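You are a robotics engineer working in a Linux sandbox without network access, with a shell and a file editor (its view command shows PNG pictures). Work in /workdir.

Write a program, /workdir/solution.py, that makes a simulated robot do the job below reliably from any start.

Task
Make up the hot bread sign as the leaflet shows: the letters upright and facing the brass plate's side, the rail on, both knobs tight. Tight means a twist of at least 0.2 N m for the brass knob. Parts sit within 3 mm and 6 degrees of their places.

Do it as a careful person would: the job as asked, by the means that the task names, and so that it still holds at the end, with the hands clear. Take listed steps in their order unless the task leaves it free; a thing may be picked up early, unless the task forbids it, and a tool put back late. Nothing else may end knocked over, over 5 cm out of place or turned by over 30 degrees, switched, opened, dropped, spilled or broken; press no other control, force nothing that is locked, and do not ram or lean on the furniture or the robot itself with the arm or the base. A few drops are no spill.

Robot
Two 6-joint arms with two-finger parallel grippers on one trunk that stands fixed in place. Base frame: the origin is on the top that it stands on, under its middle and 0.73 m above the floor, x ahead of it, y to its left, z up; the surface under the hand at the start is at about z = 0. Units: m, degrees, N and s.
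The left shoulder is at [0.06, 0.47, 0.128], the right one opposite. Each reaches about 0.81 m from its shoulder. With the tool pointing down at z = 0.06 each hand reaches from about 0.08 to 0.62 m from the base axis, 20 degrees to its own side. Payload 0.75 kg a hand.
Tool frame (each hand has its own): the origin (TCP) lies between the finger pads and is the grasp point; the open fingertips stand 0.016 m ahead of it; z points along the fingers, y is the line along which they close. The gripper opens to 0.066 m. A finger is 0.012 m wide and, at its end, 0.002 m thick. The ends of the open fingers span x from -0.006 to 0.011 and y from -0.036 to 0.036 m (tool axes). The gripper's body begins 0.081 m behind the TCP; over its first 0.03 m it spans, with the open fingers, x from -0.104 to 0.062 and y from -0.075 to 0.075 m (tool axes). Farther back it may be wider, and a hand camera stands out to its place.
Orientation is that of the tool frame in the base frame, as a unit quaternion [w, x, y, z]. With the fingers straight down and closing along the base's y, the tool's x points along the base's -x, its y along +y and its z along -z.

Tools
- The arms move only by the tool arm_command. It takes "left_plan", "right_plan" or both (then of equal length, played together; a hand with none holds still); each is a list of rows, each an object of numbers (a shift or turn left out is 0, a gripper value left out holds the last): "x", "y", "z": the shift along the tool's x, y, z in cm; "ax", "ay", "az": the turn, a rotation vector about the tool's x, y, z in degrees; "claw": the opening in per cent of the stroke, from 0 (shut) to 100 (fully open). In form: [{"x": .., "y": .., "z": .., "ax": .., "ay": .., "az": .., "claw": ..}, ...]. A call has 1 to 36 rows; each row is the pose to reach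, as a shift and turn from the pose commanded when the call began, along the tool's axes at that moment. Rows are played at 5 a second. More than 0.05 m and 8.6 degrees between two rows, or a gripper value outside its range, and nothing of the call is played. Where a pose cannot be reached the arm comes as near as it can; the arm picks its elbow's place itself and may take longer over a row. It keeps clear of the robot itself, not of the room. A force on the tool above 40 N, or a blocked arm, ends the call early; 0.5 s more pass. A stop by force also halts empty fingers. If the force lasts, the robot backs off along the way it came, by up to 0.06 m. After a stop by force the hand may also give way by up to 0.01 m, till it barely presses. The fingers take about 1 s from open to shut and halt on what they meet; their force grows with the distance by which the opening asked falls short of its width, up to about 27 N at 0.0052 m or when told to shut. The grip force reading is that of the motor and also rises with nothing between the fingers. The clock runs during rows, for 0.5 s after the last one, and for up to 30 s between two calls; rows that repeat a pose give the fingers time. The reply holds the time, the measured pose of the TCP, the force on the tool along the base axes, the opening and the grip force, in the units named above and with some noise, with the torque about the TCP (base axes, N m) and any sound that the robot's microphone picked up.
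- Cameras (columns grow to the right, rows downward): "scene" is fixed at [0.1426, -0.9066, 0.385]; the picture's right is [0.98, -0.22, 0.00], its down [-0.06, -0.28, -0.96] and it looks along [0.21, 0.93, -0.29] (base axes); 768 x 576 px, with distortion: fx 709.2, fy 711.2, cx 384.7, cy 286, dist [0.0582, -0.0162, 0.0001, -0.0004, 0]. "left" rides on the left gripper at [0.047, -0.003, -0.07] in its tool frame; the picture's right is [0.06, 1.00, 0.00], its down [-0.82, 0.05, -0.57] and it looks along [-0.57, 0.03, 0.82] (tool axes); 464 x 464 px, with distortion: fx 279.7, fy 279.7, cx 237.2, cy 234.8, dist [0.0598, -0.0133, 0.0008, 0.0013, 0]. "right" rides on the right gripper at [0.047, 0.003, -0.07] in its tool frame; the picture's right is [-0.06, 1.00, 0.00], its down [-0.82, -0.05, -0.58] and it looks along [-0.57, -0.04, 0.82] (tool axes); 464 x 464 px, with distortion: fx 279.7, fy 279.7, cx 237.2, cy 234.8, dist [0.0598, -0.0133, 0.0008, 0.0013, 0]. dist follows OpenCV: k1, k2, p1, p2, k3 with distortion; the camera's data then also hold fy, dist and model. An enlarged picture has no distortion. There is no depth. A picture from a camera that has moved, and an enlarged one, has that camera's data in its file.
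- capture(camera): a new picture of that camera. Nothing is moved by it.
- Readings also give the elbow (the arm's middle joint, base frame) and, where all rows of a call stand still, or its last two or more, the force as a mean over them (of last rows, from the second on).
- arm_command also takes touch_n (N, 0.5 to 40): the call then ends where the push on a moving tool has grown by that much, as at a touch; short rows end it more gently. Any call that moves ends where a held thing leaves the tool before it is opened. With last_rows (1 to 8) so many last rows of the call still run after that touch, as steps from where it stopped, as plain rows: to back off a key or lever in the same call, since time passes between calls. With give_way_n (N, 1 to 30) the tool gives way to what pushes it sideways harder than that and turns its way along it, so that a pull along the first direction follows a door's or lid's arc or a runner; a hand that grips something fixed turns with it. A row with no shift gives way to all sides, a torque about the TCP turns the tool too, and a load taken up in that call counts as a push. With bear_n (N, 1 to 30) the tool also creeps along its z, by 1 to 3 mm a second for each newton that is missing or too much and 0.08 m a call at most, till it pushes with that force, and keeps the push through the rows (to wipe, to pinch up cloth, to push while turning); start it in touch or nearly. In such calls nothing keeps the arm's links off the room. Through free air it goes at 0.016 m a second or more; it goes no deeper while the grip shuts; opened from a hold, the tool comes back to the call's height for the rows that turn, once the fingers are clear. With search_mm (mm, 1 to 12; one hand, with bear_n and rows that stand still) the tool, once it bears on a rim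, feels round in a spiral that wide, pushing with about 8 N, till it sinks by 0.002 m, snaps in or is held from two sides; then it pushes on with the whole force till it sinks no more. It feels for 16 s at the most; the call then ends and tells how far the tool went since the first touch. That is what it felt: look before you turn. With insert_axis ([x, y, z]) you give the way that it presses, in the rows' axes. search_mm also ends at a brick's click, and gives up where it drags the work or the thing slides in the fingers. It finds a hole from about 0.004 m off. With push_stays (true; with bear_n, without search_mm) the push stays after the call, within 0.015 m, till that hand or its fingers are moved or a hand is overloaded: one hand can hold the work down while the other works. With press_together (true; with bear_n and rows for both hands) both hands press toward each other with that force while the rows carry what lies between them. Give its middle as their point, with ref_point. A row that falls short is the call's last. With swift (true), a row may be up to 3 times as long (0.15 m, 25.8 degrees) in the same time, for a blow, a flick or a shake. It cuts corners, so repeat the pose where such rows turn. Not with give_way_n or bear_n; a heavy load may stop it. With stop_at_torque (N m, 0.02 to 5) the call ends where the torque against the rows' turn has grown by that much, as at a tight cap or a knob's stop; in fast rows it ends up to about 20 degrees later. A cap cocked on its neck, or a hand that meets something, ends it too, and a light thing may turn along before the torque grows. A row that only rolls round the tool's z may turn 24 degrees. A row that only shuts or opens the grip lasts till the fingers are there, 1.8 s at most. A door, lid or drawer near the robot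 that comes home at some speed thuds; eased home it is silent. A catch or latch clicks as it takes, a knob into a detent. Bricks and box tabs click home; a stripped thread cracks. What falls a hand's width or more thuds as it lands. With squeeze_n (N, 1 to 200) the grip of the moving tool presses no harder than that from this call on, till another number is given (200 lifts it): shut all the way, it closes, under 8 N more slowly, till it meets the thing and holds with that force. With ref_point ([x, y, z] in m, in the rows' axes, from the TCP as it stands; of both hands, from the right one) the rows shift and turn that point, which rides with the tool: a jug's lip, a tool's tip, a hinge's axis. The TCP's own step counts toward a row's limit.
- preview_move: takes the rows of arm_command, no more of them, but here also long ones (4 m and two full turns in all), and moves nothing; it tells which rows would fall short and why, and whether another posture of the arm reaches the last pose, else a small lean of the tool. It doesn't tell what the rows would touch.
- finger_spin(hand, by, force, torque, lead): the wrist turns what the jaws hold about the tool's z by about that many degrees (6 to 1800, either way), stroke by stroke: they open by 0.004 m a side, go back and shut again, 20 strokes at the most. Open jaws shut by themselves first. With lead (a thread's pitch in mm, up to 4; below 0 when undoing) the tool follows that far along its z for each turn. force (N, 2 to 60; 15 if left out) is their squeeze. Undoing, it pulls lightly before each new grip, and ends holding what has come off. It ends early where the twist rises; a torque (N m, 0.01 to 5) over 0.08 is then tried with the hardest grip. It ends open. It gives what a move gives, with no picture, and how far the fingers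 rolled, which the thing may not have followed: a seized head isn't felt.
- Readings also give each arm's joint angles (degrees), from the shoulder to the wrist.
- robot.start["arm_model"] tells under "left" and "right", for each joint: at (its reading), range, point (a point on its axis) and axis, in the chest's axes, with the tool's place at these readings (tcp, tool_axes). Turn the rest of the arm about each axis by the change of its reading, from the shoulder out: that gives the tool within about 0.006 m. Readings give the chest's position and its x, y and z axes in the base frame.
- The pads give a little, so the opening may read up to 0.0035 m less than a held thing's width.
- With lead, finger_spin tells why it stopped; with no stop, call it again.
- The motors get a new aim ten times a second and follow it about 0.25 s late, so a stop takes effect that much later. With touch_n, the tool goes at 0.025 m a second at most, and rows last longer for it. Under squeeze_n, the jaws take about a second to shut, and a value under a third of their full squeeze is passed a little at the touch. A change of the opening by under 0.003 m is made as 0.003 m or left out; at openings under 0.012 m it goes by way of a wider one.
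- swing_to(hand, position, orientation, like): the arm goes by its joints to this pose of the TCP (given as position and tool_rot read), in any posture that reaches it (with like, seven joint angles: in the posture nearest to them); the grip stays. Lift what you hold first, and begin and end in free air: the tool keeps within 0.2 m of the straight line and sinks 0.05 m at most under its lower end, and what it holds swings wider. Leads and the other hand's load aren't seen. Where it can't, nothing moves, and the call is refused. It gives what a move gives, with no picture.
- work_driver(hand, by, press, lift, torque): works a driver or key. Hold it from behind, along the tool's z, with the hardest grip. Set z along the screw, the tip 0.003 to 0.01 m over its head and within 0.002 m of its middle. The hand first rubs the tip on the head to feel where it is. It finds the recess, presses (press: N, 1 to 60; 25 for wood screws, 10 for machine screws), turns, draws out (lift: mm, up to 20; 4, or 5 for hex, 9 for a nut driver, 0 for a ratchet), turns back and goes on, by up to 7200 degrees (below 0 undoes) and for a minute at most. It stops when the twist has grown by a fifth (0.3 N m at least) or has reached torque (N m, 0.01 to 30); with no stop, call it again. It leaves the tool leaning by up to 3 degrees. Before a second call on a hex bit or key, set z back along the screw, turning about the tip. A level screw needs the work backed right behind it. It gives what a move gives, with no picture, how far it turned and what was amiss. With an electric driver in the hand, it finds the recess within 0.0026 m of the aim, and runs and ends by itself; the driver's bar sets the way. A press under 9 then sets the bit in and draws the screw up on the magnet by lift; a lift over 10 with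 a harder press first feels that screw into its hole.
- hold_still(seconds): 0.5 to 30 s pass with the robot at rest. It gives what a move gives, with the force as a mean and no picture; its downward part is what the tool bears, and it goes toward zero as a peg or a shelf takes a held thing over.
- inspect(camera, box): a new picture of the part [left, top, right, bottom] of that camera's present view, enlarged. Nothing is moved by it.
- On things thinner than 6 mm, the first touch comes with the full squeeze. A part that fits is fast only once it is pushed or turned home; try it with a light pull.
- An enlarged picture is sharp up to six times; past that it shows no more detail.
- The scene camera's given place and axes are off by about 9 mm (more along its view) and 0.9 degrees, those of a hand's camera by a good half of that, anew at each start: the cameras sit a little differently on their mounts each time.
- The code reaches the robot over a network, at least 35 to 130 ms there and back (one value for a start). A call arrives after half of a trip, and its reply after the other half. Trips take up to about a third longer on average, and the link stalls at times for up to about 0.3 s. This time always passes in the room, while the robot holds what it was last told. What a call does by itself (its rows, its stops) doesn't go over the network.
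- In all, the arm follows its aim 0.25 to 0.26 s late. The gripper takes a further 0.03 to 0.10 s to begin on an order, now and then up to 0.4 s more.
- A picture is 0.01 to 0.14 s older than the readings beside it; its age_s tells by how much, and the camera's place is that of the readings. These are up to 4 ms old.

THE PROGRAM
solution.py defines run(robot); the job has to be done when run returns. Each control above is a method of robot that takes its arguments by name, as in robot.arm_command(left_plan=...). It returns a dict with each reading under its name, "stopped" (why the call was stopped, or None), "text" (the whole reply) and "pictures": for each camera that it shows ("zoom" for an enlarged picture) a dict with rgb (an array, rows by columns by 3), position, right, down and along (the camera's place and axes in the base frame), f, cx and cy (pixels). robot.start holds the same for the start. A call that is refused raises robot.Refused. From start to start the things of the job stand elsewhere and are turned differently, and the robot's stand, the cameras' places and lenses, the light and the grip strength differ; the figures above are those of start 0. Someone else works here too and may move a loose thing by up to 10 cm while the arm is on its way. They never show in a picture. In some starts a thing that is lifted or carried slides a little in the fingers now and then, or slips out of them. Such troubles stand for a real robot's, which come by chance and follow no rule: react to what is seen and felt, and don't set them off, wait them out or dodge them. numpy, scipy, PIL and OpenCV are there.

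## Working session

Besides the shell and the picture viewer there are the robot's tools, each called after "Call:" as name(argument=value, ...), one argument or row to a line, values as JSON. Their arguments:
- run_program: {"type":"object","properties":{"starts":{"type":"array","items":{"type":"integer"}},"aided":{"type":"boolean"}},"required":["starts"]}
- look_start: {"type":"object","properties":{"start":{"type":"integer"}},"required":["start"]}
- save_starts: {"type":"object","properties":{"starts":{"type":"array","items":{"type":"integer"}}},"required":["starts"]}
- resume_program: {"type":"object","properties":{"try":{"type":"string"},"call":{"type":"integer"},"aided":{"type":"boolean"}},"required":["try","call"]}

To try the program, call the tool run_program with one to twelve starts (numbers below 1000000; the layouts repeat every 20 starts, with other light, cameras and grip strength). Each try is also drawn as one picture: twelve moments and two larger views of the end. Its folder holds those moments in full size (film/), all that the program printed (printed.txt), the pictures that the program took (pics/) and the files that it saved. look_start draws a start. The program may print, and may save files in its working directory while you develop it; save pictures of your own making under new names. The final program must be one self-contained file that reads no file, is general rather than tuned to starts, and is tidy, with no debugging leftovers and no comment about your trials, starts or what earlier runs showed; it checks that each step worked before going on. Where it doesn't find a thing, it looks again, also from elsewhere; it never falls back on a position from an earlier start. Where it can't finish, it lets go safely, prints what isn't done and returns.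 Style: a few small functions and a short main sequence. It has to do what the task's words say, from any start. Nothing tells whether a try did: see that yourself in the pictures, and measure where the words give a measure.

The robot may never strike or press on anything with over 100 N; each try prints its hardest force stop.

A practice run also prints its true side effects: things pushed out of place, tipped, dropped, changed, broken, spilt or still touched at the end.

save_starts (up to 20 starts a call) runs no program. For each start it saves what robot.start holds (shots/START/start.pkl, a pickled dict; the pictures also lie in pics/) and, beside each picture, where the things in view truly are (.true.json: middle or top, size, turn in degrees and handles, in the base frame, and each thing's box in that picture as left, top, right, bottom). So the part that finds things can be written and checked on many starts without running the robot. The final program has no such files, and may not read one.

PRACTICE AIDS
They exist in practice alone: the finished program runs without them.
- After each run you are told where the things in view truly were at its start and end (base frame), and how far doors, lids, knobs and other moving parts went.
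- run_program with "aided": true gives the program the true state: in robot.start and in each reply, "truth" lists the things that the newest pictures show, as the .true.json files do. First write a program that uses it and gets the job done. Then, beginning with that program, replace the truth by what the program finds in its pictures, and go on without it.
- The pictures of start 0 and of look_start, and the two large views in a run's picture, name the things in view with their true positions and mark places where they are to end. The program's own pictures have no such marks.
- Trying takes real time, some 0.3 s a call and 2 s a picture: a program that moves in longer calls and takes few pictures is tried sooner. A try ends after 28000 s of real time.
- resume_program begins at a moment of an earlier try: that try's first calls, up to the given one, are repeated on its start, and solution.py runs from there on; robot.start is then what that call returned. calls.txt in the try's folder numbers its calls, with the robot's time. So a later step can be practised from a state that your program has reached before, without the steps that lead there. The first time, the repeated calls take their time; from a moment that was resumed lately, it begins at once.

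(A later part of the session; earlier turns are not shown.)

```bash
cd /workdir && cat src/p2_shapes.py
```

```text
# ---------------------------------------------------------------- shapes (sizes in mm)

# Two ways in which the colour may change outward across an edge, each as weights of red, green and blue.
WOOD, HOLE = (-0.2, 0.6, 0.6, -2.0, 1.5, 0.7), (-1.8, 1.3, 0.9, 1.0, -0.3, -1.0)
IVORY, BRASS = (-0.3, 0.5, 0.8, 0.3, -0.5, -0.8), (-0.2, -0.9, 1.1) * 2
DARK, PAPER = (0.5, 0.3, 0.2) * 2, (-0.5, -0.5, -0.3) * 2
POINT, TANGENT, OUTWARD, FACE_A, FACE_B = (slice(k, k + 3) for k in range(0, 15, 3))
TONE = slice(15, 21)


def edge(a, b, outward, faces, tone, step):
    """Samples along an edge. It shows where just one of its two faces looks toward the camera."""
    a, b = np.array(a, float), np.array(b, float)
    count = max(1, round(norm((b - a) / step)))
    points = a + np.outer((np.arange(count) + 0.7) / (count + 0.4), b - a)
    return np.c_[points * MM, np.tile([*(b - a) / norm(b - a), *outward, *faces[0], *faces[1], *tone], (count, 1))]


def mark(corners, normal, tone, step=3):
    """A closed outline on a face."""
    corners, out = np.array(corners, float), []
    for a, b in zip(corners, np.roll(corners, 1, 0)):
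        outward = np.cross(b - a, normal) / norm(b - a)
        outward *= np.sign(outward @ (a - corners.mean(0)))
        out.append(edge(a, b, outward, (normal, (0, 0, 0)), tone, step))
    return np.vstack(out)


def box(x, y, z):
    return list(product(x, y, z))


def oblong(x, y, z, half_x, half_y):
    return [(x + i * half_x, y + j * half_y, z) for i, j in ((-1, -1), (1, -1), (1, 1), (-1, 1))]


def rings(x, *profile, count=24):
    return [(x + r * np.cos(a), r * np.sin(a), z) for r, z in profile for a in np.arange(count) * 2 * np.pi / count]


class Shape:
    """Convex solids, each given as (corners, tone), and marks on them."""

    def __init__(self, solids, marks=(), step=5):
        self.solids, edges = [], list(marks)
        for corners, tone in solids:
            hull = ConvexHull(corners)
            normals = hull.equations[:, :3]
            self.solids.append(np.unique(hull.equations.round(5), axis=0) * (1, 1, 1, MM))
            for i, k in product(range(len(normals)), range(3)):
                j = hull.neighbors[i, k]
                if i < j and normals[i] @ normals[j] < 0.999:
                    ends = hull.points[np.delete(hull.simplices[i], k)]
                    edges.append(edge(*ends, normals[i] + normals[j], normals[[i, j]], tone, step))
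        self.edges = np.vstack(edges)
        points = self.edges[:, POINT]
        self.points = points[np.unique((points / 0.008).round(), axis=0, return_index=True)[1]]
        self.middle, self.size = (points.min(0) + points.max(0)) / 2, np.ptp(points, axis=0)

    def gaps(self, points):
        """About how far each point is from the shape, up to 0.05 m."""
        out = np.full(points.shape[:-1], 0.05)
        near = (np.abs(points - self.middle) < self.size / 2 + 0.05).all(-1)
        for planes in self.solids if near.any() else ():
            out[near] = np.minimum(out[near], (points[near] @ planes[:, :3].T + planes[:, 3]).max(1))
        return out

    def lying(self, *turns):
        """For each turn, the pose in which the shape lies on the table with its middle over the origin."""
        return [pose((*-apply(T, self.middle)[:2], -apply(T, self.edges[:, POINT])[:, 2].min())) @ T for T in turns]

    def hides(self, points, eye):
        hidden = np.zeros(len(points), bool)
        for planes in self.solids:
            start, end = (p @ planes[:, :3].T + planes[:, 3] + 0.2 * MM for p in (points, eye))
            crossing = start / (start - end + 1e-12)
            hidden |= np.where(end < start, crossing, 0).max(1) < np.where(end < start, 1, crossing).min(1)
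        return hidden


# Each part has x along its length, its front toward -y and its underside at z = 0.
WORD = "PÃOQUENTE"
SLOT_X = [36 * (k - 4) + (11 if k > 2 else -11) for k in range(9)]
RACK_SEATS = [(x, y, z) for y, z in ((-30, 6), (30, 26)) for x in (-46, 0, 46)]
POST_X, BASE_TOP, SLOT_FLOOR, POST_SHOULDER, RAIL_TOP, POST_TIP, REST_TOP = 192, 28, 16, 69.5, 85.5, 96.5, 18

# The letters as lines of x, z pairs.
STROKES = {"A": [(-8, -11, 0, 13, 8, -11), (-5, -4, 5, -4)], "F": [(8, 11, -8, 11, -8, -11), (-8, 0, 5, 0)],
           "N": [(-8, -11, -8, 11, 8, -11, 8, 11)], "P": [(-8, -11, -8, 11, 4, 11, 8, 5, 4, -1, -8, -1)],
           "O": [(0, 11, 6, 8, 9, 0, 6, -8, 0, -11, -6, -8, -9, 0, -6, 8, 0, 11)],
           "T": [(-8, 11, 8, 11), (0, 11, 0, -11)], "U": [(-8, 11, -8, -5, -4, -11, 4, -11, 8, -5, 8, 11)]}
STROKES |= {letter: STROKES[like] + [line] for letter, like, line in (
    ("Ã", "A", (-6, 16, -2, 18, 2, 16, 6, 18)), ("E", "F", (-8, -11, 8, -11)), ("Q", "O", (2, -4, 10, -13)),
    ("R", "P", (1, -1, 8, -12)))}

BASE = Shape([(box((-212, 212), (-38, 38), (1.4, BASE_TOP)), WOOD)]
             + [(rings(s * POST_X, (7, BASE_TOP), (7, POST_SHOULDER)), BRASS) for s in (-1, 1)]
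             + [(rings(s * POST_X, (2.95, POST_SHOULDER), (2.95, 95.3), (1.9, POST_TIP), count=12), BRASS)
                for s in (-1, 1)],
             [mark(oblong(x, 0, BASE_TOP, 16.3, 4.3), (0, 0, 1), DARK) for x in SLOT_X])
RACK = Shape([(box((-74, 74), (-60, 0), (0, 16)), WOOD), (box((-74, 74), (0, 60), (0, 36)), WOOD)])
RACK.edges = RACK.edges[np.abs(RACK.edges[:, 1]) > MM]
TILE = Shape([(box((-16, 16), (-2.8, 2.8), (1.2, 56.8)) + box((-14.8, 14.8), (-4, 4), (1.2, 56.8))
               + box((-14.8, 14.8), (-2.8, 2.8), (0, 58)), IVORY)], step=(2.2, 0.8, 2.2))
RAIL = Shape([(box((-208, 208), (-13, 13), (0, 16)), WOOD)],
             [mark(rings(s * POST_X, (3.6, 8 + 8 * up), count=16), (0, 0, up), HOLE)
              for s, up in product((-1, 1), repeat=2)], step=4)
REST = Shape([(box((-130, 130), (-35, 35), (0, 6)), WOOD)]
             + [(box((110 * s, 124 * s), (-35, 35), (5, REST_TOP)), WOOD) for s in (-1, 1)])
KNOB = Shape([(rings(0, (8, 0), (8, 9)), BRASS),
              (rings(0, (12.6, 8), (12.6, 19.7), (8, 23.8), (4.5, 25.3), (1, 25.8)), BRASS)], step=1.7)
SHEET = turn(x=60.5)
LEAFLET = Shape([([*apply(SHEET, oblong(0, 151, 0, 210, 151)), (-200, 150, 0), (200, 150, 0)], PAPER)],
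                [mark(apply(SHEET, oblong(101 * k - 151.5, y, 0, 48.5, 64)), SHEET[:3, 2], PAPER, step=12)
                 for k, y in product(range(4), (74, 206))], step=12)
FIXTURES = Shape([(rings(0, (50, 0), (50, 45), (34, 105), count=12), DARK),
                  (rings(0, (22, 90), count=8) + rings(-130, (22, 500), count=8), DARK)]
                 + [(np.add(rings(60, (r, 0), (r, z), count=12), (0, y, 0)), DARK)
                    for y in (-470, 470) for r, z in ((104, 14), (60, 170))], step=15)
PALM_PARTS = [box((-30, 30), (-75, 75), (-112, -75)), box((-35, 35), (-38, 38), (-230, -75)),
              box((-108, 0), (-24, 24), (-142, -93)), box((0, 63), (-12, 12), (-92, -66))]
PALM = np.vstack(PALM_PARTS) * MM


def finger_edges(width):
    out = []
    for s in (-1, 1):
        near, far, root, tip, back = ((x, s * (width / MM / 2 + y), z) for x, y, z in (
            (8.68, -0.16, 16), (-1.24, -0.16, 16), (-20.08, 5.11, -35), (8.9, 1.21, 16), (15.91, 17.34, -20)))
        for a, b, outward, step in ((near, far, (0, -s, 0), 1.2), (far, root, (0, -s, 0), 2.5), (tip, back, (1, 0, 0), 2)):
            out.append(edge(a, b, outward, np.zeros((2, 3)), DARK, step))
    return np.vstack(out)


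def finger_corners(width, s):
    corners = np.array([(9, 0, 16), (-1.5, 0, 16), (9, 1.5, 16), (16.5, 18, -21), (16, 3.5, -21), (21, 22, -30),
                        (21, 4.5, -30), (-22, 5.5, -40), (-22, 25, -40), (21, 25, -50), (21, 6, -50),
                        (-32, 8, -70), (-32, 30, -70), (15, 8, -70), (15, 30, -70)]) * MM
    return (corners + (0, width / 2, 0)) * (1, s, 1)


@lru_cache(maxsize=None)
def hand_shape(width):
    fingers = [finger_corners(width, s) / MM for s in (-1, 1)]
    return Shape([(corners, DARK) for corners in fingers + PALM_PARTS], step=8)


# ---------------------------------------------------------------- pictures

# The share of the edge samples in view that lie on an edge, their count, how far the correction x has moved
# them and how sure it is.
Fit = namedtuple("Fit", "share count moved x information")
NO_FIT = Fit(0.0, 0, 0.0, np.zeros(6), np.zeros((6, 6)))


def evidence(fit):
    return (fit.share - 0.3) * fit.count


def merit(fit):
    """The farther a fit lies from what was expected, the better it has to be."""
    return fit.share - min(0.2, 20 * fit.moved)


class View:
    """One picture of a hand camera."""

    def __init__(self, picture):
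        self.rgb = picture["rgb"].astype(np.float32)
        self.focal = np.array([picture["f"], picture.get("fy", picture["f"])])
        self.centre = np.array([picture["cx"], picture["cy"]])
        self.dist = picture.get("dist", np.zeros(5))
        axes = np.array([picture["right"], picture["down"], picture["along"]]).T
        self.reading = pose(picture["position"], Rotation.from_matrix(axes).as_matrix())
        self.clear = np.ones(self.rgb.shape[:2], np.uint8)

    def project(self, T, points):
        P = apply(T, points)
        x, y = (P[:, :2] / np.maximum(P[:, 2:], 1e-4)).T
        r = np.minimum(x * x + y * y, 2.0)
        k1, k2, p1, p2, k3 = self.dist
        g = 1 + r * (k1 + r * (k2 + r * k3)) + 2 * (p1 * y.clip(-2, 2) + p2 * x.clip(-2, 2))
        return (np.c_[x * g + p2 * r, y * g + p1 * r] * self.focal + self.centre).clip(-9000, 9000)

    def blank(self, image, T, corners):
        """Zeroes the pixels that a convex body covers, with a margin."""
        ahead = corners[apply(T, corners)[:, 2] > 0.005]
        if len(ahead):
            outline = cv2.convexHull(self.project(T, ahead).astype(np.int32))
            cv2.fillConvexPoly(image, outline, 0)
            cv2.polylines(image, [outline], True, 0, 6)

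    def shows(self, pixels):
        last = np.array(self.clear.shape[::-1]) - 1
        u, v = pixels.clip(0, last).round().astype(int).T
        return (pixels > 3).all(1) & (pixels < last - 3).all(1) & (self.clear[v, u] > 0)

    def colours(self, pixels):
        return cv2.remap(self.rgb, pixels.astype(np.float32), None, cv2.INTER_LINEAR, borderMode=cv2.BORDER_REPLICATE)

    def tints(self):
        """Hue and saturation of each pixel, with the marble top as white."""
        logs = np.log(cv2.GaussianBlur(self.rgb, (0, 0), 1) + 6)
        near = logs[:len(logs) // 3].reshape(-1, 3)
        red, green, blue = np.moveaxis(logs - np.median(near[near[:, 1] >= np.median(near[:, 1])], 0), 2, 0)
        return deg(np.arctan2(green - blue, red - green)), np.hypot(green - blue, red - green) + 1e-6

    def match(self, T, edges, reach):
        """For each edge sample: the best edge pixel across it, the direction across, and how clear it is."""
        pixels = self.project(T, edges[:, POINT])
        along, out = (self.project(T, edges[:, POINT] + 1e-4 * edges[:, k]) - pixels for k in (TANGENT, OUTWARD))
        along /= norm(along, axis=1, keepdims=True) + 1e-12
        across = along[:, ::-1] * (-1, 1)
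        across[(across * out).sum(1) < 0] *= -1
        steps = np.arange(-reach - 2, reach + 2.1, 0.5)
        line = pixels[:, None] + steps[:, None] * across[:, None]
        rgb = sum(self.colours(line + k * along[:, None]) for k in (-1, 0, 1)) / 3
        v = rgb @ edges[:, TONE].reshape(-1, 2, 3).transpose(0, 2, 1)
        rise = (v[:, 3:-1] + v[:, 4:] - v[:, 1:-3] - v[:, :-4]).max(2) / 3
        before, at, after = rise[:, :-2], rise[:, 1:-1], rise[:, 2:]
        strength = np.minimum(at / (rgb[:, 3:-3].mean(2) + 12), 0.25) * ((at >= before) & (at > after))
        best = np.arange(len(edges)), (strength * np.exp(-0.5 * (steps[3:-3] / reach) ** 2)).argmax(1)
        fine = 0.25 * (after - before)[best] / np.maximum((2 * at - before - after)[best], 1e-6)
        offset = steps[3:-3][best[1]] + fine.clip(-0.5, 0.5)
        return pixels + offset[:, None] * across, across, ((strength[best] - 0.02) / 0.06).clip(0, 1)

    def fit(self, edges, prior, cov, x, reaches):
        """Pulls the pose twist(x) @ prior onto the picture."""
        stiffness = inv(cov)
        for reach in reaches:
            seen = edges[self.shows(self.project(twist(x) @ prior, edges[:, POINT]))]
            if len(seen) < 10:
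                return NO_FIT
            hits, across, clarity = self.match(twist(x) @ prior, seen, reach)

            def gaps(y):
                return ((self.project(twist(y) @ prior, seen[:, POINT]) - hits) * across).sum(1)

            r, step = gaps(x), np.zeros(6)
            J = np.array([(gaps(x + d) - r) / 1e-5 for d in np.eye(6) * 1e-5]).T
            for softness in (1, 0.5, 0.3, 0.25):
                weight = 0.5 * clarity / (1 + ((r + J @ step) / max(softness * reach, 1.0)) ** 2) ** 2
                information = (J.T * weight) @ J
                step = -np.linalg.solve(information + stiffness, J.T @ (weight * r) + stiffness @ x)
            x = x + step
        share = (clarity * (np.abs(r + J @ step) < 1.2)).mean() - 0.002 * x @ stiffness @ x
        expected = apply(prior, seen[:, POINT])
        return Fit(share, len(seen), norm(apply(twist(x), expected) - expected, axis=1).mean(), x, information)

    def search(self, outline, prior, cov, scatter):
        """Fits an outline, a function of the pose, from as many guesses as their scatter calls for."""
        edges = outline(prior)
        pixels = self.project(prior, edges[:, POINT])
        seen = self.shows(pixels)
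        if seen.sum() < 10:
            return NO_FIT
        guesses = np.random.default_rng(0).normal(size=(120, 6)) @ np.linalg.cholesky(scatter).T
        guesses[0] = 0
        blur = np.mean([norm(self.project(twist(x) @ prior, edges[seen, POINT]) - pixels[seen], axis=1)
                        for x in guesses[1:9]])
        thinned = edges[::1 + seen.sum() // 200]
        best = max((self.fit(thinned, prior, cov, x, (10, 6, 3) if blur > 3 else (5, 3))
                    for x in guesses[:1 + int(blur**2 / 4)]), key=evidence)
        for reach in (32, 20, 12) if blur > 6 else ():
            best = max(best, self.fit(thinned, prior, cov, best.x, (reach, reach, 10, 6, 3)), key=evidence)
        return self.fit(outline(twist(best.x) @ prior), prior, cov, best.x, (4, 3, 2))
```

```bash
cd /workdir && cat src/p6_find.py src/dev.py src/log.py build.sh ed.py
```

```text
# ---------------------------------------------------------------- finding things

CELL = 4
TABLE = np.stack(np.meshgrid(np.arange(-100, 760, CELL), np.arange(-720, 720, CELL), 0, indexing="ij"), -1)[:, :, 0] * MM
LOOKOUTS = [(260, 60, 0), (260, 400, 0), (480, 380, 0), (480, 80, -15), (60, 230, -75), (330, 60, -90),
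            (380, 520, -75), (450, 250, -75), (200, 330, 60), (150, 0, -30)]
ANY_YAW = range(0, 360, 30)


def patch_filter(length, width, yaw):
    """Weights that reward a patch of this size and fine its colour round about."""
    reach = int(np.hypot(length, width) / 2 / CELL) + 6
    x, y = np.mgrid[-reach:reach + 1, -reach:reach + 1] * CELL
    c, s = np.cos(rad(yaw)), np.sin(rad(yaw))
    outside = np.maximum(np.abs(c * x + s * y) - length / 2, np.abs(c * y - s * x) - width / 2)
    inner, ring = outside < 0, (outside > 6) & (outside < 18)
    return (inner / inner.sum() - 0.7 * ring / ring.sum()).astype(np.float32)


def sightings(world, view, thing):
    """The few places where a picture most clearly shows a patch of the thing's size and tint."""
    (length, width, height), (hue, hue_spread, saturation) = thing.patch, thing.tint
    hues, saturations = view.tints()
    likeness = np.exp(-0.5 * ((hues - hue) / hue_spread) ** 2 - 2 * np.log(saturations / saturation) ** 2)
    into_camera = inv(view.camera())
    for other, T in world.poses().items():
        if isinstance(other, (type(thing), Leaflet, Base)):
            view.blank(likeness, into_camera @ T, other.shape.points)
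    pixels = view.project(into_camera @ shift(z=height), TABLE.reshape(-1, 3)).reshape(*TABLE.shape[:2], 2)
    top = cv2.remap((likeness - 0.15) * view.clear, pixels.astype(np.float32), None, cv2.INTER_LINEAR)
    yaws = np.linspace(0, 180, length // 7, endpoint=False)
    scores = np.array([cv2.filter2D(top, -1, patch_filter(length, width, yaw), borderType=cv2.BORDER_CONSTANT)
                       for yaw in yaws])
    best, side = scores.max(0), length // CELL // 2 * 2 + 1
    peaks = np.argwhere((best > 0.2) & (best == cv2.dilate(best, np.ones((min(side, 21),) * 2))))
    return [pose(TABLE[i, j]) @ turn(z=yaws[scores[:, i, j].argmax()])
            for i, j in sorted(peaks, key=lambda peak: -best[tuple(peak)])[:3]]


def lay(world, thing, T, views):
    """Puts a thing near T and fits it in each of the pictures in turn."""
    world.put(thing, None, T, thing.slack)
    fits, scatter = [], spread((5, 5, 0.01), (0.01, 0.01, 4))
    for view in views:
        fit, accept = world.fit(view, thing, None if fits else scatter)
        accept()
        fits.append(fit)
    return fits


def recognise(world, thing, place, views):
    """Tries each way in which the thing may lie at a place. It is kept there if two pictures bear it out."""
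    undo, others, trials = world.belief.checkpoint(), world.poses(), []
    for rest in thing.rests:
        fits = lay(world, thing, place @ rest, views)
        shares = [fit.share * (fit.count > 30) for fit in fits]
        whole = max(v.shows(v.project(inv(v.camera()) @ thing.pose(), thing.shape.points)).mean() for v in views) > 0.7
        good = min(shares) > thing.least_share - 0.1 and (len(views) == 1 or whole and max(shares) > thing.least_share)
        trials.append((sum(map(evidence, fits)), good and clearance(thing.shape, thing.pose(), others) > -0.006, rest))
        undo()
        world.put(thing, None, None)
    _, good, rest = max(trials, key=lambda trial: trial[0])
    if good and len(views) > 1:
        lay(world, thing, place @ rest, views)
        thing.oriented = not thing.flips
    return good


def spot(world, view, thing):
    """Seeks a thing in a picture. It counts as found once a second picture, taken from elsewhere, agrees."""
    for place in sightings(world, view, thing):
        if recognise(world, thing, place, [view]):
            second = gaze(world, apply(place, (0, 0, thing.patch[2] * MM)), ANY_YAW,
                          cost=lambda eye: excess(norm(eye - view.camera()[:3, 3]), 0.18, 0.12))
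            if second and (recognise(world, thing, place, [view, second]) or any(
                    recognise(world, thing, other, [second, view]) for other in sightings(world, second, thing))):
                return


def find(world, things):
    """Looks over the table from one lookout after another until all of the things are found."""
    lookouts = [(point, ANY_YAW, None) for thing in things for point in thing.last_seen]
    for batch, arm in product((LOOKOUTS[:4], LOOKOUTS[4:]), world.rig.arms):
        s = SIDE[arm.side]
        lookouts += [((x * MM, s * y * MM, 0), [s * yaw + d for d in (-20, 0, 20)], [arm]) for x, y, yaw in batch]
    for lookout in lookouts:
        missing = [thing for thing in things if not thing.known()]
        view = gaze(world, *lookout) if missing else None
        for thing in missing if view else ():
            spot(world, view, thing)


def calibrate(world, arm):
    """Looks at the base from three sides, which shows up the errors of the arm's readings."""
    s = SIDE[arm.side]
    for offset, yaw, height in ((0.05, 0, 340), (0.1, -90, 280), (0.12, -165, 280)):
        view = gaze(world, world.base.centre() + (0, s * offset, 0), [s * yaw + d for d in (-15, 0, 15)], [arm], height)
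        if view:
            world.sees(view, world.base)


def close_up(world, thing, face, width):
    """An enlarged picture of a face, which looks toward its -y; None if it cannot be seen."""
    normal, middle = -face[:3, 1], apply(face, (0, -0.002, 0))

    def cost(eye):
        hidden = any(other.shape.hides(apply(inv(T), [middle]), apply(inv(T), eye)) for other, T in world.poses().items())
        return np.inf if hidden else 2 * excess(normal @ (eye - middle) / norm(eye - middle), 0.75, 0.35)

    yaws = [heading(face) + side + d for side in (90, 270) for d in (-40, -20, 0, 20, 40)]
    view = gaze(world, middle, yaws, height=280, slants=(30, 38, 46), off_axis=33, cost=cost)
    if view is None or not world.sees(view, thing):
        return None
    into_camera = inv(view.camera())
    half = 0.6 * width * MM * view.focal[0] / apply(into_camera, middle)[2]
    centre = view.project(into_camera, [middle])[0].clip(half, min(view.clear.shape) - half)
    return world.look(view.arm, [int(value) for value in (*centre - half, *centre + half)])


def squared_up(view, face, size):
    """A face as if seen from the front, at two pixels a mm."""
    z, x = np.mgrid[size[1]:-size[1]:-1, -size[0]:size[0]] * 0.5 * MM
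    pixels = view.project(inv(view.camera()) @ face, np.c_[x.ravel(), np.zeros(x.size), z.ravel()])
    return view.colours(pixels.reshape(*x.shape, 2))


def orient(world, thing):
    """Settles which way round a thing lies. Where no face in sight has the mark, a hidden one has."""
    ratings = []
    for flip in thing.flips:
        view = close_up(world, thing, thing.pose() @ flip @ thing.face, thing.face_size[0])
        ratings.append(thing.marked(squared_up(view, thing.pose() @ flip @ thing.face, thing.face_size)) if view else 1)
    if max(ratings) < 1:
        raise Trouble(f"cannot tell which way round the {thing.name} lies")
    world.put(thing, None, thing.pose() @ thing.flips[np.argmax(ratings)], spread((1, 1, 0.2), (0.05, 0.05, 0.3)))
    thing.oriented = True


def locate(world, things):
    """Finds those of the things whose places are not known, and which way round they lie."""
    find(world, things)
    for thing in things:
        if not thing.known():
            raise Trouble(f"the {thing.name} is nowhere to be seen")
        if not thing.oriented:
            orient(world, thing)


def letter_likeness(rgb, letter):
    """How well a picture of a tile's face agrees with a letter, up to 1."""
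    ink = np.zeros((320, 224), np.uint8)
    cv2.polylines(ink, [np.reshape(line, (-1, 2)) * (8, -8) + (112, 188) for line in STROKES[letter]], False, 255, 34)
    grey = cv2.GaussianBlur(rgb.mean(2), (0, 0), 0.8) + 1
    dark = 1 - grey / cv2.morphologyEx(grey, cv2.MORPH_CLOSE, np.ones((21, 21)))
    ink = cv2.resize(ink, None, fx=0.25, fy=0.25, interpolation=cv2.INTER_AREA)
    return cv2.matchTemplate(dark, ink.astype(np.float32), cv2.TM_CCOEFF_NORMED).max()


def read_letter(view, tile):
    rgb = squared_up(view, tile.pose() @ tile.face, tile.face_size)
    likeness, letter = max((letter_likeness(rgb, letter), letter) for letter in STROKES)
    return letter if likeness > 0.75 else None


def read_rack(world, rack):
    """Reads the tiles in a rack, from other sides too where one is unclear."""
    for aside in (0, 25, -25):
        unread = [tile for tile in world.tiles if tile.holder is rack and not tile.letter]
        view = close_up(world, rack, rack.pose() @ shift(z=52) @ turn(z=aside), 150) if unread else None
        for tile in unread if view else ():
            tile.letter = read_letter(view, tile)


# DEV ----------------------------------------------------------------
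import os, sys
np.set_printoptions(precision=2, suppress=True, linewidth=200)
DEV = dict(robot=None, k=0, out='.', f=None, fits=[], reply=None)
def say(*a):
    if DEV['f'] is None: DEV['f'] = open(DEV['out'] + '/dev.txt', 'w')
    print(DEV['robot'].n, ' '.join(' '.join(map(str, a)).split()).replace('[ ', '['), file=DEV['f'], flush=True)
def fmt(T): return f"{(T[:3, 3] * 1000).round(1)} {Rotation.from_matrix(T[:3, :3]).as_euler('xyz', True).round(1)}"
def force(arm): return DEV['reply'][arm.side + '_force']
def overlay(view, T, E, k=2):
    if not hasattr(view, 'img'):
        view.img = cv2.resize((255 * (view.rgb[:, :, ::-1] / 255).clip(0, 1) ** 0.7).astype(np.uint8), None, fx=k, fy=k, interpolation=cv2.INTER_CUBIC)
        cs = cv2.findContours(cv2.resize(view.clear, None, fx=k, fy=k), cv2.RETR_LIST, cv2.CHAIN_APPROX_SIMPLE)[0]
        cv2.drawContours(view.img, cs, -1, (255, 128, 0), 1)
    px = view.project(T, E[:, :3]); ok = view.shows(px)
    if ok.sum() > 1:
        h, n, w = view.match(T, E[ok], 2); good = (w > .3) & (norm(h - px[ok], axis=1) < 1.2)
        for (u, v), g in zip((px[ok] + 0.5) * k - 0.5, good): cv2.circle(view.img, (int(round(u)), int(round(v))), 1, (0, 255, 0) if g else (0, 0, 255), -1)
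    cv2.imwrite(f"{DEV['out']}/f{getattr(view, 'n', DEV['robot'].n):03d}.jpg", view.img, [1, 80])
_measure = World.measure
def measure(self, view, model, outline, scatter=None):
    t = _time.time(); prior = model(); fit, accept = _measure(self, view, model, outline, scatter)
    DEV['fits'].append(f"{fit.share:.2f}/{fit.count}")
    def acc():
        if DEV.get('quiet'): return accept()
        DEV['fits'].append('d' + fmt(inv(prior) @ twist(fit.x) @ prior)); accept(); overlay(view, model(), outline(model()))
    return fit, acc
World.measure = measure
_sees = World.sees
def sees(self, view, thing, *a, **k):
    DEV['fits'] = []; r = _sees(self, view, thing, *a, **k)
    if not r: T = inv(view.camera()) @ thing.pose(); overlay(view, T, self.outline(thing, T))
    say(view.arm.side[0], 'sees' if r else 'MISSES', thing.name, *DEV['fits'], '->', fmt(thing.place.value))
    return r
World.sees = sees
_call = Rig.call
def call(self, control, **k):
    r = DEV['reply'] = _call(self, control, **k)
    extra = {a: b for a, b in r.items() if not a.startswith(('left_', 'right_', 'chest', 'left joints', 'right joints')) and a not in ('t', 'text', 'pictures', 'truth', 'arm_model') and b is not None}
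    if extra: say('REPLY', extra)
    return r
Rig.call = call
def _trouble(self, *a): Exception.__init__(self, *a); say('TROUBLE', *a)
Trouble.__init__ = _trouble
def calib(arm): say('calib', arm.side, deg(arm.offset.value), deg(arm.flex.value), fmt(arm.mount.value), 'play', fmt(arm.play.value))
_follow = Rig.follow
def follow(self, *a, **k):
    try: _follow(self, *a, **k)
    except Trouble as e:
        if not (hasattr(type(DEV['robot']), 'replay') and str(e).endswith('None')): raise
Rig.follow = follow
_squared = squared_up
def squared_up(view, face, size):
    im = _squared(view, face, size); DEV['k'] += 1
    cv2.imwrite(f"{DEV['out']}/p{DEV['robot'].n:03d}_{DEV['k']:02d}_{size[0]}.png", im[..., ::-1].astype(np.uint8)); return im
_recognise = recognise
def recognise(world, thing, place, views):
    DEV['fits'] = []; DEV['quiet'] = True; r = _recognise(world, thing, place, views); DEV['quiet'] = False
    if r and len(views) > 1:
        for v in views: T = inv(v.camera()) @ thing.pose(); overlay(v, T, world.outline(thing, T))
    say('recognise', thing.name, len(views), r, *DEV['fits'][:len(views) * len(thing.rests)][:16], fmt(thing.pose() if thing.known() else place)); return r
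_look = World.look
def look(self, *a):
    v = _look(self, *a); v.n = DEV['robot'].n; return v
World.look = look
_route = route
def route(world, part, seats):
    t = _time.process_time(); r = _route(world, part, seats)
    if r: say('ROUTE', part.name, getattr(part, 'letter', ''), 'from', fmt(part.pose()), 'stops', r[2], 'to', fmt(r[1]), {k: fmt(g) for k, g in r[0].items()}, round(_time.process_time() - t, 1))
    return r
_meeting = meeting
def meeting(world, part):
    t = _time.process_time(); r = _meeting(world, part)
    if r: say('MEET', part.name, fmt(part.pose()), {k: (fmt(g), deg(inverse(k, r[2] @ g)).round()) for k, g in (r[0] | r[1]).items()}, fmt(r[2]), round(_time.process_time() - t, 1))
    return r
_slide = slide
def slide(world, part):
    r = _slide(world, part)
    if r: say('SLIDE', part.name, fmt(part.pose()), {k: fmt(g) for k, g in r[0].items()}, fmt(r[1]))
    return r
_stroke = stroke
def stroke(rig, arm):
    DEV['tw'] = []; r = _stroke(rig, arm); say('twists', r, DEV.pop('tw'), arm.width); return r
_move = Rig.move
def move(self, arms, T, step=20, **k):
    _move(self, arms, T, step, **k)
    if 'push' in k: say('PUSH', [(arm.miss(T), force(arm)) for arm in arms])
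Rig.move = move
_settle = Rig.settle
def settle(self, arms, T, within, **k):
    n = DEV['robot'].n; _settle(self, arms, T, within, **k); say('settle', DEV['robot'].n - n, [arm.miss(T) for arm in arms])
Rig.settle = settle
_roll = Rig.roll
def roll(self, arm, d):
    _roll(self, arm, d); DEV.setdefault('tw', []).append(round(arm.torque * 100))
Rig.roll = roll
_let_go = let_go
def let_go(world, arms, *a, **k):
    say('let go at', fmt(inv(world.base.pose()) @ arms[0].tip()) if world.base.known() else '', [(arm.width, force(arm)) for arm in arms], DEV.pop('tw', '')); _let_go(world, arms, *a, **k)
_read_rack = read_rack
def read_rack(world, rack):
    _read_rack(world, rack); say('LETTERS', [t.letter for t in world.tiles if t.holder is rack])
    if rack is world.racks[1]:
        for t in world.things[1:9]: say('FOUND', t.name, fmt(t.pose()) if t.known() else None)
_run = run
def run(robot):
    DEV['robot'] = robot if hasattr(type(robot), 'replay') else Logged(robot)
    t = _time.time(); c = _time.process_time()
    try: _run(DEV['robot'])
    finally: say('END real', round(_time.time() - t), 'cpu', round(_time.process_time() - c))
import pickle, time as _time
class Logged:
    def __init__(s, robot):
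        s.r = robot; s.start = robot.start; s.Refused = robot.Refused; s.n = 0
        s.f = open('log.pkl', 'wb'); s.put('start', {}, robot.start)
    def put(s, name, kw, r):
        q = dict(r); q['pictures'] = {c: {k: (v if k != 'rgb' else cv2.imencode('.png', v)[1]) for k, v in p.items()} for c, p in r.get('pictures', {}).items()}
        pickle.dump((s.n, name, kw, q), s.f); s.f.flush()
    def note(s, name, **kw):
        pickle.dump((s.n, name, kw, {}), s.f); s.f.flush()
    def __getattr__(s, name):
        def call(**kw):
            s.n += 1
            r = getattr(s.r, name)(**kw)
            s.put(name, kw, r)
            return r
        return call
#!/bin/bash
# build.sh [experiment]  -> dev solution.py ; build.sh final -> clean
cd /workdir
if [ "$1" = final ]; then cat src/p[0-9]_*.py > solution.py
else cat src/p[0-9]_*.py src/log.py ${1:+src/$1.py} src/dev.py > solution.py; fi
python3 -c "import solution"
def sub(f,a,b,c=1):
    f='/workdir/src/'+f if '/' not in f else f
    s=open(f).read(); assert a in s,(f,a); open(f,'w').write(s.replace(a,b,c))
```

```bash
cd /workdir && cat events.py mock.py plan.py summ.py tr.py; ls
```

```text
"""records the estimator's events of a run (exact replay) and plays them to the present solution.py"""
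from replay import *
import inspect as I
LAST={'021_110':264,'021_113':448,'021_114':750,'021_115':519,'021_119':805,'021_121':455,'021_122':470,'021_127':662}
def record(d):
    if os.path.exists(d+'/events.pkl'): return pickle.load(open(d+'/events.pkl','rb'))
    m=module(d+'/solution.py'); E=[]; m.overlay=lambda *a,**k:None; depth=[0]; R=Replay(d); m.print=lambda *a,**k:print(*a,**k) if k else None
    def wrap(o,name,rec,nest=True,before=None):
        f=getattr(o,name)
        def g(*a,**k):
            b=before(*a,**k) if before else None; depth[0]+=nest
            try: r=f(*a,**k)
            finally: depth[0]-=nest
            e=rec(r,b,*a,**k)
            if e: E.append(e)
            return r
        setattr(o,name,g)
    ix=lambda w,t:w.things.index(t) if t else None
    wrap(m.Rig,'call',lambda r,b,*a,**k:('read',R.i),False)
    wrap(m.World,'look',lambda r,b,w,arm,box=None:('look',arm.side,R.i,box,R.n),False)
    wrap(m.World,'sees',lambda r,b,w,v,t,*a,**k:('sees',v.n,ix(w,t),r))
    laid=[]; wrap(m,'lay',lambda r,b,w,t,T,vs:laid.append(T))
    wrap(m,'recognise',lambda r,b,w,t,p,vs:r and len(vs)>1 and ('lay',ix(w,t),laid[-1],[v.n for v in vs]))
    wrap(m,'orient',lambda r,b,w,t:('flip',ix(w,t),min(t.flips,key=lambda f:m.norm(b@f-t.pose()))),True,lambda w,t:t.pose())
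    wrap(m,'shut',lambda r,b,w,arms,t,*a,**k:('shut',b,ix(w,t)),True,lambda w,arms,t,*x,**k:{a.side:a.grip.value for a in arms})
    wrap(m,'let_go',lambda r,b,w,arms:('let_go',[a.side for a in arms],None,None))
    wrap(m,'insert',lambda r,b,w,arms,seat:('home',[a.side for a in arms],1,seat,R.n),False)
    wrap(m.World,'put',lambda r,b,w,t,h,p,cov=None:not depth[0] and R.i>3 and ('put',ix(w,t),ix(w,h),p,cov))
    wrap(m.World,'doubt',lambda r,b,w,t,c:not depth[0] and ('doubt',ix(w,t),c))
    wrap(m,'install',lambda r,b,w,t,*a:('fix',ix(w,t)),False)
    out=f'/tmp/rp{os.getpid()}'; os.makedirs(out,exist_ok=True); m.DEV.update(out=out,f=None)
    R.L=[x for x in R.L if x[0]<=LAST.get(d[5:].replace('start',''),9999)]
    try: m.run(R)
    except (Done,m.Trouble): pass
    pickle.dump(E,open(d+'/events.pkl','wb')); return E
def play(d,tweak=None,draw=False,last=10**9):
    E=record(d); m=module('/workdir/solution.py'); R=Replay(d); out='/tmp/ev'+d.split('start')[1]; shutil.rmtree(out,ignore_errors=True); os.makedirs(out); m.DEV.update(out=out,f=None,robot=R)
    if not draw: m.overlay=lambda *a,**k:None
    last=min(last,LAST.get(d[5:].replace('start',''),last))
    if tweak: exec(tweak,vars(m))
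    m.Rig.anchor=m.Rig.stay=lambda *a,**k:None; m.check_grip=lambda *a:None; w=m.World(R); A=dict(zip(m.SIDE,w.rig.arms)); V={}; T=lambda i:None if i is None else w.things[i]; S=[]; H=[]
    for e in E:
        k=e[0]
        if R.n>last: break
        if k=='read':
            r=R.L[e[1]][3]; R.n=R.L[e[1]][0]
            for a in w.rig.arms: a.read(r)
            m.DEV['reply']=r
        elif k=='look': R.i=e[2]-1; V[e[4]]=w.look(A[e[1]],e[3])
        elif k=='sees':
            v,t=V[e[1]],T(e[2])
            if not t.known(): continue
            P=m.inv(t.pose())@v.arm.pose(); r=w.sees(v,t); D=m.inv(P)@m.inv(t.pose())@v.arm.pose(); f=[x for x in m.DEV['fits'] if x[0]!='d']
            near=m.norm(v.arm.pose()[2,3])<.135
            S.append(dict(d=d,n=e[1],kind=t.name[-4:]+('H' if isinstance(t.holder,m.Arm) else 'S' if t.holder else '')+('+'+v.arm.load.name[0] if v.arm.load and v.arm.load is not t else '')+('R' if t is w.base and w.rail.holder is t else '')+('_' if near else ''),ok=r,share=float(f[0].split('/')[0]),best=max(float(x.split('/')[0]) for x in f),count=int(f[0].split('/')[1]),x=m.untwist(D),place=t.place.value))
        elif k=='lay': m.lay(w,T(e[1]),e[2],[V[n] for n in e[3]])
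        elif k=='flip': w.put(T(e[1]),None,T(e[1]).pose()@e[2],m.spread((1,1,.2),(.05,.05,.3)))
        elif k=='shut':
            for s,g in e[1].items(): A[s].grip=m.Unknown(g)
            m.shut(w,[A[s] for s in e[1]],T(e[2]))
        elif k=='home':
            for s in e[1] if e[2] else (): H.append((d,e[4],A[s].load.name,A[s].miss(w.base.pose()@e[3])*np.r_[[np.sign(A[s].grip.value[0,0])]*2,1] if A[s].load.name=='tile' else A[s].grip.value[:3,:3]@A[s].miss(w.base.pose()@e[3]),s))
        elif k=='let_go':
            t=A[e[1][0]].load; m.let_go(w,[A[s] for s in e[1]])
            if e[3] is not None: w.put(t,T(e[2]),e[3],None if e[2] else m.spread((2,2,.2),(.1,.1,2)))
        elif k=='fix': w.belief.fix(T(e[1]).place)
        elif k=='put':
            w.put(T(e[1]),T(e[2]),e[3],e[4])
        elif k=='doubt' and T(e[1]).place.value is not None: w.doubt(T(e[1]),e[2])
    return S,H,[m.report(a) for a in w.rig.arms] if hasattr(m,'report') else []
def job(a): return play(*a)
def evaluate(dirs,tweak=None,draw=False):
    import multiprocessing as mp
    cv2.setNumThreads(1)
    with mp.Pool(2) as p: r=p.map(job,[(d,tweak,draw) for d in dirs],1)
    S=sum((x[0] for x in r),[]); H=sum((x[1] for x in r),[])
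    for k in sorted({s['kind'] for s in S}):
        L=[s for s in S if s['kind']==k]; X=np.array([s['x'] for s in L]); sh=np.array([s['best'] for s in L]); lo=sorted(L,key=lambda s:s['best'])[:2]
        print(f"{k:9s} n{len(L)} miss{sum(not s['ok'] for s in L)} wide{sum(s['best']>s['share']+.1 for s in L)} cnt{np.median([s['count'] for s in L]):.0f} sh",*np.percentile(sh,[0,10,50]).round(2),'mm',*np.percentile(np.linalg.norm(X[:,:3],axis=1)*1000,[50,90,100]).round(1),*[f"{s['d'].split('start')[1]}:{s['n']}" for s in lo])
    for k in('tile','rail','knob'):
        X=np.array([h[3] for h in H if h[2]==k])
        if len(X): print('home',k,len(X),X.mean(0),X.std(0),np.abs(X-X.mean(0)).max(0))
    return S,H,[x[2] for x in r]
if __name__=='__main__':
    r=evaluate(sorted(sum((glob.glob(g) for g in sys.argv[1].split(',')),[])),sys.argv[2] if len(sys.argv)>2 else None,len(sys.argv)>3); pickle.dump(r,open('/tmp/ev.pkl','wb'))
    for x in r[2]:
        if x: print(*x)
"""kinematic stand-in: perfect arms, blank pictures; vision is replaced by the truth"""
import sys,glob,json,os,pickle,time
from replay import *
def layout(n):
    seen={}
    L=[]
    for f in glob.glob(f'shots/{n}/pics/*.true.json'):
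        j=json.load(open(f)); L+=j if isinstance(j,list) else j.get('things',[])
    if not os.path.exists('/tmp/truth.pkl'):
        pickle.dump({d:[t for e in load(d) for t in e[3].get('truth',[])] for d in glob.glob('runs/016_*')},open('/tmp/truth.pkl','wb'))
    for d,ts in pickle.load(open('/tmp/truth.pkl','rb')).items():
        if int(d.split('start')[1])%20==n: L+=ts
    for t in L: seen[t['name'],round(t['centre'][0],2),round(t['centre'][1],2)]=t
    return lambda name: sorted([t for k,t in seen.items() if k[0]==name],key=lambda t:-t['centre'][1])
class Mock:
    replay=True; tight=lambda s:0
    class Refused(Exception): pass
    def __init__(s,m):
        s.m=m; s.T={k:m.downward(300,400*v,250,0) for k,v in m.SIDE.items()}; s.w=dict(left=.066,right=.066); s.n=0; s.t=0; s.start=s.reply(); s.hook=lambda side:None; s.shut=lambda side:0; s.rolled=0
    def reply(s):
        r=dict(stopped=None,t=s.t)
        for k,T in s.T.items():
            x,y,z,w=s.m.Rotation.from_matrix(T[:3,:3]).as_quat()
            r.update({k+'_position':T[:3,3].tolist(),k+'_tool_rot':[w,x,y,z],k+'_width':s.w[k],k+'_force':[0,0,0],k+'_wrist_torque':[0,0,.35*s.tight()]})
        return r
    def preview_move(s,**k):
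        m=s.m; [(a,rows)]=k.items(); a=a[:-5]; r=rows[-1]; T=s.T[a]@m.pose([r.get(c,0)/100 for c in 'xyz'],m.rad([r.get('a'+c,0) for c in 'xyz']))
        C=m.apply(T,[(0,.035,-.11),(0,-.035,-.11)]); bad=(m.norm((C-m.shoulder(a))[:,:2],axis=1)<.16-.33*(C[:,2]-.11))&(C[:,2]<.22)
        return dict(text="robot's body"*int(bad.any()))
    def swing_to(s,**k): s.n+=1; return s.reply()
    def arm_command(s,**k):
        m=s.m; s.n+=1; T0=dict(s.T); n=max(len(k.get(a+'_plan',[])) for a in s.T); assert 0<n<=36; s.t+=.6+.2*n
        for i in range(n):
            for a in s.T:
                if a+'_plan' in k:
                    r=k[a+'_plan'][i]; json.dumps(r); s.rolled+=list(r)==['az'] and r['az']>0
                    s.T[a]=T0[a]@m.pose([r.get(c,0)/100 for c in 'xyz'],m.rad([r.get('a'+c,0) for c in 'xyz']))
                    if 'claw' in r: s.w[a]=r['claw']*.00066 or s.shut(a)
                    s.hook(a)
        return s.reply()
    def capture(s,camera,name=None):
        s.n+=1; m=s.m; C=s.T[camera]@m.pose((.047,0,-.07),np.array([[0,1,0],[-.82,0,-.572],[-.572,0,.82]]).T)
        return dict(pictures={name or camera:dict(rgb=np.full((464,464,3),128,np.uint8),position=C[:3,3],right=C[:3,0],down=C[:3,1],along=C[:3,2],f=280,cx=232,cy=232)})
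    def inspect(s,camera,box): json.dumps(box); return s.capture(camera,'zoom')
def truth(m,n):
    g=layout(n); P=lambda t,z=None:m.pose((*t['centre'][:2],t['foot_top_z'][0] if z is None else z))@m.turn(z=t['yaw'])
    t=g('sign rail')[0]
    T={'base':[P(g('sign base')[0])],'rail':[P(t,t['centre'][2])@m.turn(x=-t['tilt'])@m.shift(z=-8)],'rail rest':[P(t) for t in g('rail rest')],'leaflet':[P(t)@m.shift(y=-96) for t in g('leaflet')],
      'knob':[P(t) for t in g('brass knob')],'letter rack':[P(g(k)[0])@m.shift(0,30,-6) for k in('letter q tile','letter p tile')]}
    if os.path.exists('found.pkl'):
        for k,v in pickle.load(open('found.pkl','rb')).get(n,{}).items():
            if len(v)>len(T[k]): T[k]=v
    if n==14: T['rail']=[m.shift(11)@T['rail'][0]]
    return T
def simulate(n,change=None):
    m=module('solution.py'); R=Mock(m); T=truth(m,n); W=[]; out=f'/tmp/mock{n}'; shutil.rmtree(out,ignore_errors=True); os.makedirs(out); m.DEV.update(out=out)
    if change: change(m,T)
    m.Arm.lead=lambda s,q:np.zeros(6); init=m.World.__init__
    def winit(s,r): init(s,r); W.append(s)
    m.World.__init__=winit; m.World.sees=lambda *a,**k:True
    def spot(w,view,th):
        if T[th.name]: w.put(th,None,T[th.name].pop(0),m.spread(1,1)); th.oriented=not th.flips
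    m.spot=spot; _orient=m.orient
    def orient(w,th):
        P=th.pose(); type(th).marked=lambda s,rgb:2; _orient(w,th); w.put(th,None,P,m.spread(1,1))
    m.orient=orient; _cu=m.close_up
    def cu(w,th,*a):
        v=_cu(w,th,*a); m.say('closeup',th.name,v and m.fmt(v.arm.pose())); return v
    m.close_up=cu; it=iter('EQATNFUPROEÃ'*9)
    m.read_letter=lambda *a:next(it)
    worst={}
    def hook(side):
        if not W: return
        w=W[0]; arm=w.rig.arms[side=='right']; q=m.inverse(side,R.T[side])
        if (q<m.LIMITS[0]-.12).any() or (q>m.LIMITS[1]+.07).any(): worst['LIMIT']=(m.deg(q).round(),R.n)
        obs={t:P for t,P in w.poses().items() if not isinstance(t.holder,m.Arm)}
        o=m.Thing(); os_='left' if side=='right' else 'right'; o.name='other hand'; o.shape=m.hand_shape(round(R.w[os_],3)); obs[o]=R.T[os_]
        for t,P in obs.items():
            for nm,sh,Q in [('hand',m.hand_shape(round(R.w[side],3)),R.T[side])]+([('load',arm.load.shape,R.T[side]@arm.grip.value)] if arm.load else []):
                c=m.clearance(sh,Q,{t:P})*1000
                if c<(12 if t.name in('leaflet','robot') or t is o and nm=='hand' else -1.5) and c<worst.get(nm+'-'+t.name,(99,))[0] and not(nm=='load' and t.name in('base','letter rack')): worst[nm+'-'+t.name]=(round(c),R.n)
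    R.hook=hook; R.tight=lambda:all(k.place.value[2,3]<.088 for k in W[0].knobs if k.holder is W[0].base) if W else 0
    def shut(side):
        arm=W[0].rig.arms[side=='right']; p=min(W[0].poses(),key=lambda t:m.norm(t.pose()-arm.tip())); return m.span(p,m.inv(arm.grip.value))
    R.shut=shut; t=time.time(); m.run(R); return f"{n} calls {R.n} t {R.t:.0f} cpu {time.time()-t:.0f} {worst}"
if __name__=='__main__':
    import multiprocessing as mp
    cv2.setNumThreads(1)
    for r in mp.Pool(2).imap(simulate,[int(a) for a in sys.argv[1:]] or range(20)): print(r)
"""planner only: routes every part of every layout"""
from mock import *
def setup(n,tweak=None):
    m=module('solution.py'); m.say=lambda *a:None
    if tweak: exec(tweak,vars(m))
    R=Mock(m); m.DEV['robot']=R; T=truth(m,n); w=m.World(R)
    for th in w.things[1:9]:
        if T[th.name]: w.put(th,None,T[th.name].pop(0))
    return m,w
def why(m,w,part,holds,P):
    ob=w.poses(but=part); out=[]
    for h in holds:
        row=[]
        for s,g in h.items():
            T=P@g; d=max(m.norm(m.wrist(s,z@T)) for z in(np.eye(4),part.lift)); c=min((m.clearance(m.hand_shape(m.opening_for(part,g)),T,{o:Q}),o.name) for o,Q in ob.items())
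            row.append((d,f"{s[0]} {m.fmt(g)} d{d:.3f} q{m.deg(m.inverse(s,T)).round()} {c[1]} {c[0]*1000:.0f}"))
        out+=[r[1] for r in row if r[0]<.6]
    print(*dict.fromkeys(' '.join(o.split()) for o in out),sep='\n')
def go(a):
    n,tweak=a; m,w=setup(n,tweak); out=[]
    for t,l in zip(w.tiles,'EQATNFUPROEÃ'): t.letter=l
    def inst(p,seats,name):
        try:
            for _ in range(6):
                if r:=m.meeting(w,p):
                    a,b,T=r; out.append('MEET'+list(a)[0][0]); arm=w.rig.arms['right' in b]; arm.load=p; arm.grip.value=m.inv(b[arm.side])
                    m.set_down=lambda w,arms,T:(w.put(p,None,T),out.append(' '.join(m.fmt(T).split()))); m.put_aside(w,[arm]); arm.load=None; continue
                if not(r:=m.route(w,p,[w.base.pose()@s for s in seats])):
                    if not(r:=m.slide(w,p)): raise m.Trouble
                    out.append('SLIDE'+list(r[0])[0][0]+' '.join(m.fmt(r[1]).split())); w.put(p,None,r[1]); continue
                h,g,st=r; ob=w.poses(but=p)
                d=max(m.norm(m.wrist(s,z@P@G)) for s,G in h.items() for P in(p.pose(),g) for z in(np.eye(4),p.lift))
                c=min(m.clearance(m.hand_shape(m.opening_for(p,G)),P@G,ob) for G in h.values() for P in(p.pose(),g)); s,G=list(h.items())[0]; tilt=round(m.deg(np.arccos(-G[2,2].clip(-1,1))))
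                out.append(f"{name}{s[0]}{tilt or ''}"+'e'*int(name in m.WORD and abs(G[0,1])>.9)+'>'*bool(st)+f"[d{d*1000:.0f}]"*int(d>.56)+f"[c{c*1000:.0f}]"*int(c<.004)); w.put(p,None,g)
                if not st: return w.put(p,w.base,m.inv(w.base.pose())@g)
        except m.Trouble as e:
            out.append(f'{name}FAILS')
            if len(sys.argv)>2 and sys.argv[2]=='why':
                H=p.seating_holds if p.pose()[2,2]>.9 else m.holds_of(a for a,b in p.handovers if (p.pose()@a)[2,2]<-.5)
                print(n,name,'start'); why(m,w,p,H,p.pose()); print('seat'); why(m,w,p,p.seating_holds,w.base.pose()@seats[0]) if name!='rail' else 0
            w.put(p,w.base,seats[0])
    for l,x in zip(m.WORD,m.SLOT_X):
        seat=m.shift(x,0,16); inst(min([t for t in w.tiles if t.letter==l and t.holder is not w.base],key=lambda t:m.norm(t.centre()-(w.base.pose()@seat)[:3,3])),[seat],l)
    inst(w.rail,[m.shift(z=70)@m.turn(z=y) for y in(0,180)],'rail')
    for k,x in zip(sorted([k for k in w.knobs if k.known()],key=lambda k:k.centre()[1]),sorted((-192,192),key=lambda x:(w.base.pose()@m.shift(x))[1,3])): inst(k,[m.shift(x,0,91)@m.turn(z=y) for y in m.ANY_YAW],'k')
    return f"{n} "+' '.join(out)
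if __name__=='__main__':
    import multiprocessing as mp
    L=[int(a) for a in sys.argv[1].split(',')] if len(sys.argv)>1 and sys.argv[1] else range(20)
    for r in (map if len(sys.argv)>2 and sys.argv[2]=='why' else mp.Pool(2).imap)(go,[(n,sys.argv[3] if len(sys.argv)>3 else None) for n in L]): print(r)
import sys,re,glob
for d in sorted(glob.glob(f'runs/{sys.argv[1]}_*')):
    out=[]
    for l in open(d+'/dev.txt'):
        w=l.split()
        if w[1]=='ROUTE':
            t=re.search(r"\{'(\w)\w+': '\[.*?\] \[\S+ (\S+)",l); out.append(f" {w[3] if w[2]=='tile' else w[2]}{t[1]}{abs(float(t[2])):.0f}".rstrip('0')+('>' if 'stops 0' not in l else ''))
        elif w[1] in('MEET','SLIDE'): out.append(' '+w[1])
        elif w[1]=='twists': out.append('T' if w[2]=='True' else 't')
        elif w[1]=='PUSH': out.append('.')
        elif w[1]=='TROUBLE': out.append(f'!({w[0]} {" ".join(w[2:9])})')
        elif len(w)>2 and w[2]=='MISSES': out.append('?')
        elif w[1]=='END': out.append(f' END {w[0]}')
    print(d.split('start')[1],''.join(out))
import sys
from util import *
d,name,a,b=sys.argv[1],sys.argv[2],int(sys.argv[3]),int(sys.argv[4])
for n,c,kw,r in load(d):
    if a<=n<=b and r:
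        t=[(list((np.array(t['centre'])*1000).round(1).tolist()),t['yaw'],t['tilt']) for t in r.get('truth',[]) if name in t['name']]
        s=' '.join(f"{k[0]}{(np.array(r[k+'_position'])*1000).round(1).tolist()} F{r[k+'_force']} w{r[k+'_width']*1000:.1f}" for k in('left','right') if k+'_plan' in kw)
        print(n,c[:3],kw.get('camera',''),s,t or '')
build.sh
crop.py
data.py
ed.py
events.py
found.pkl
geo.py
ins.py
mock.py
mont.py
old
pecks.py
pics
plan.py
replay.py
runs
shots
slides.py
solution.py
src
start0
summ.py
t_col.py
t_eval.py
t_find.py
t_fingers.py
t_leaf.py
tight.py
tr.py
turns.py
util.py
```

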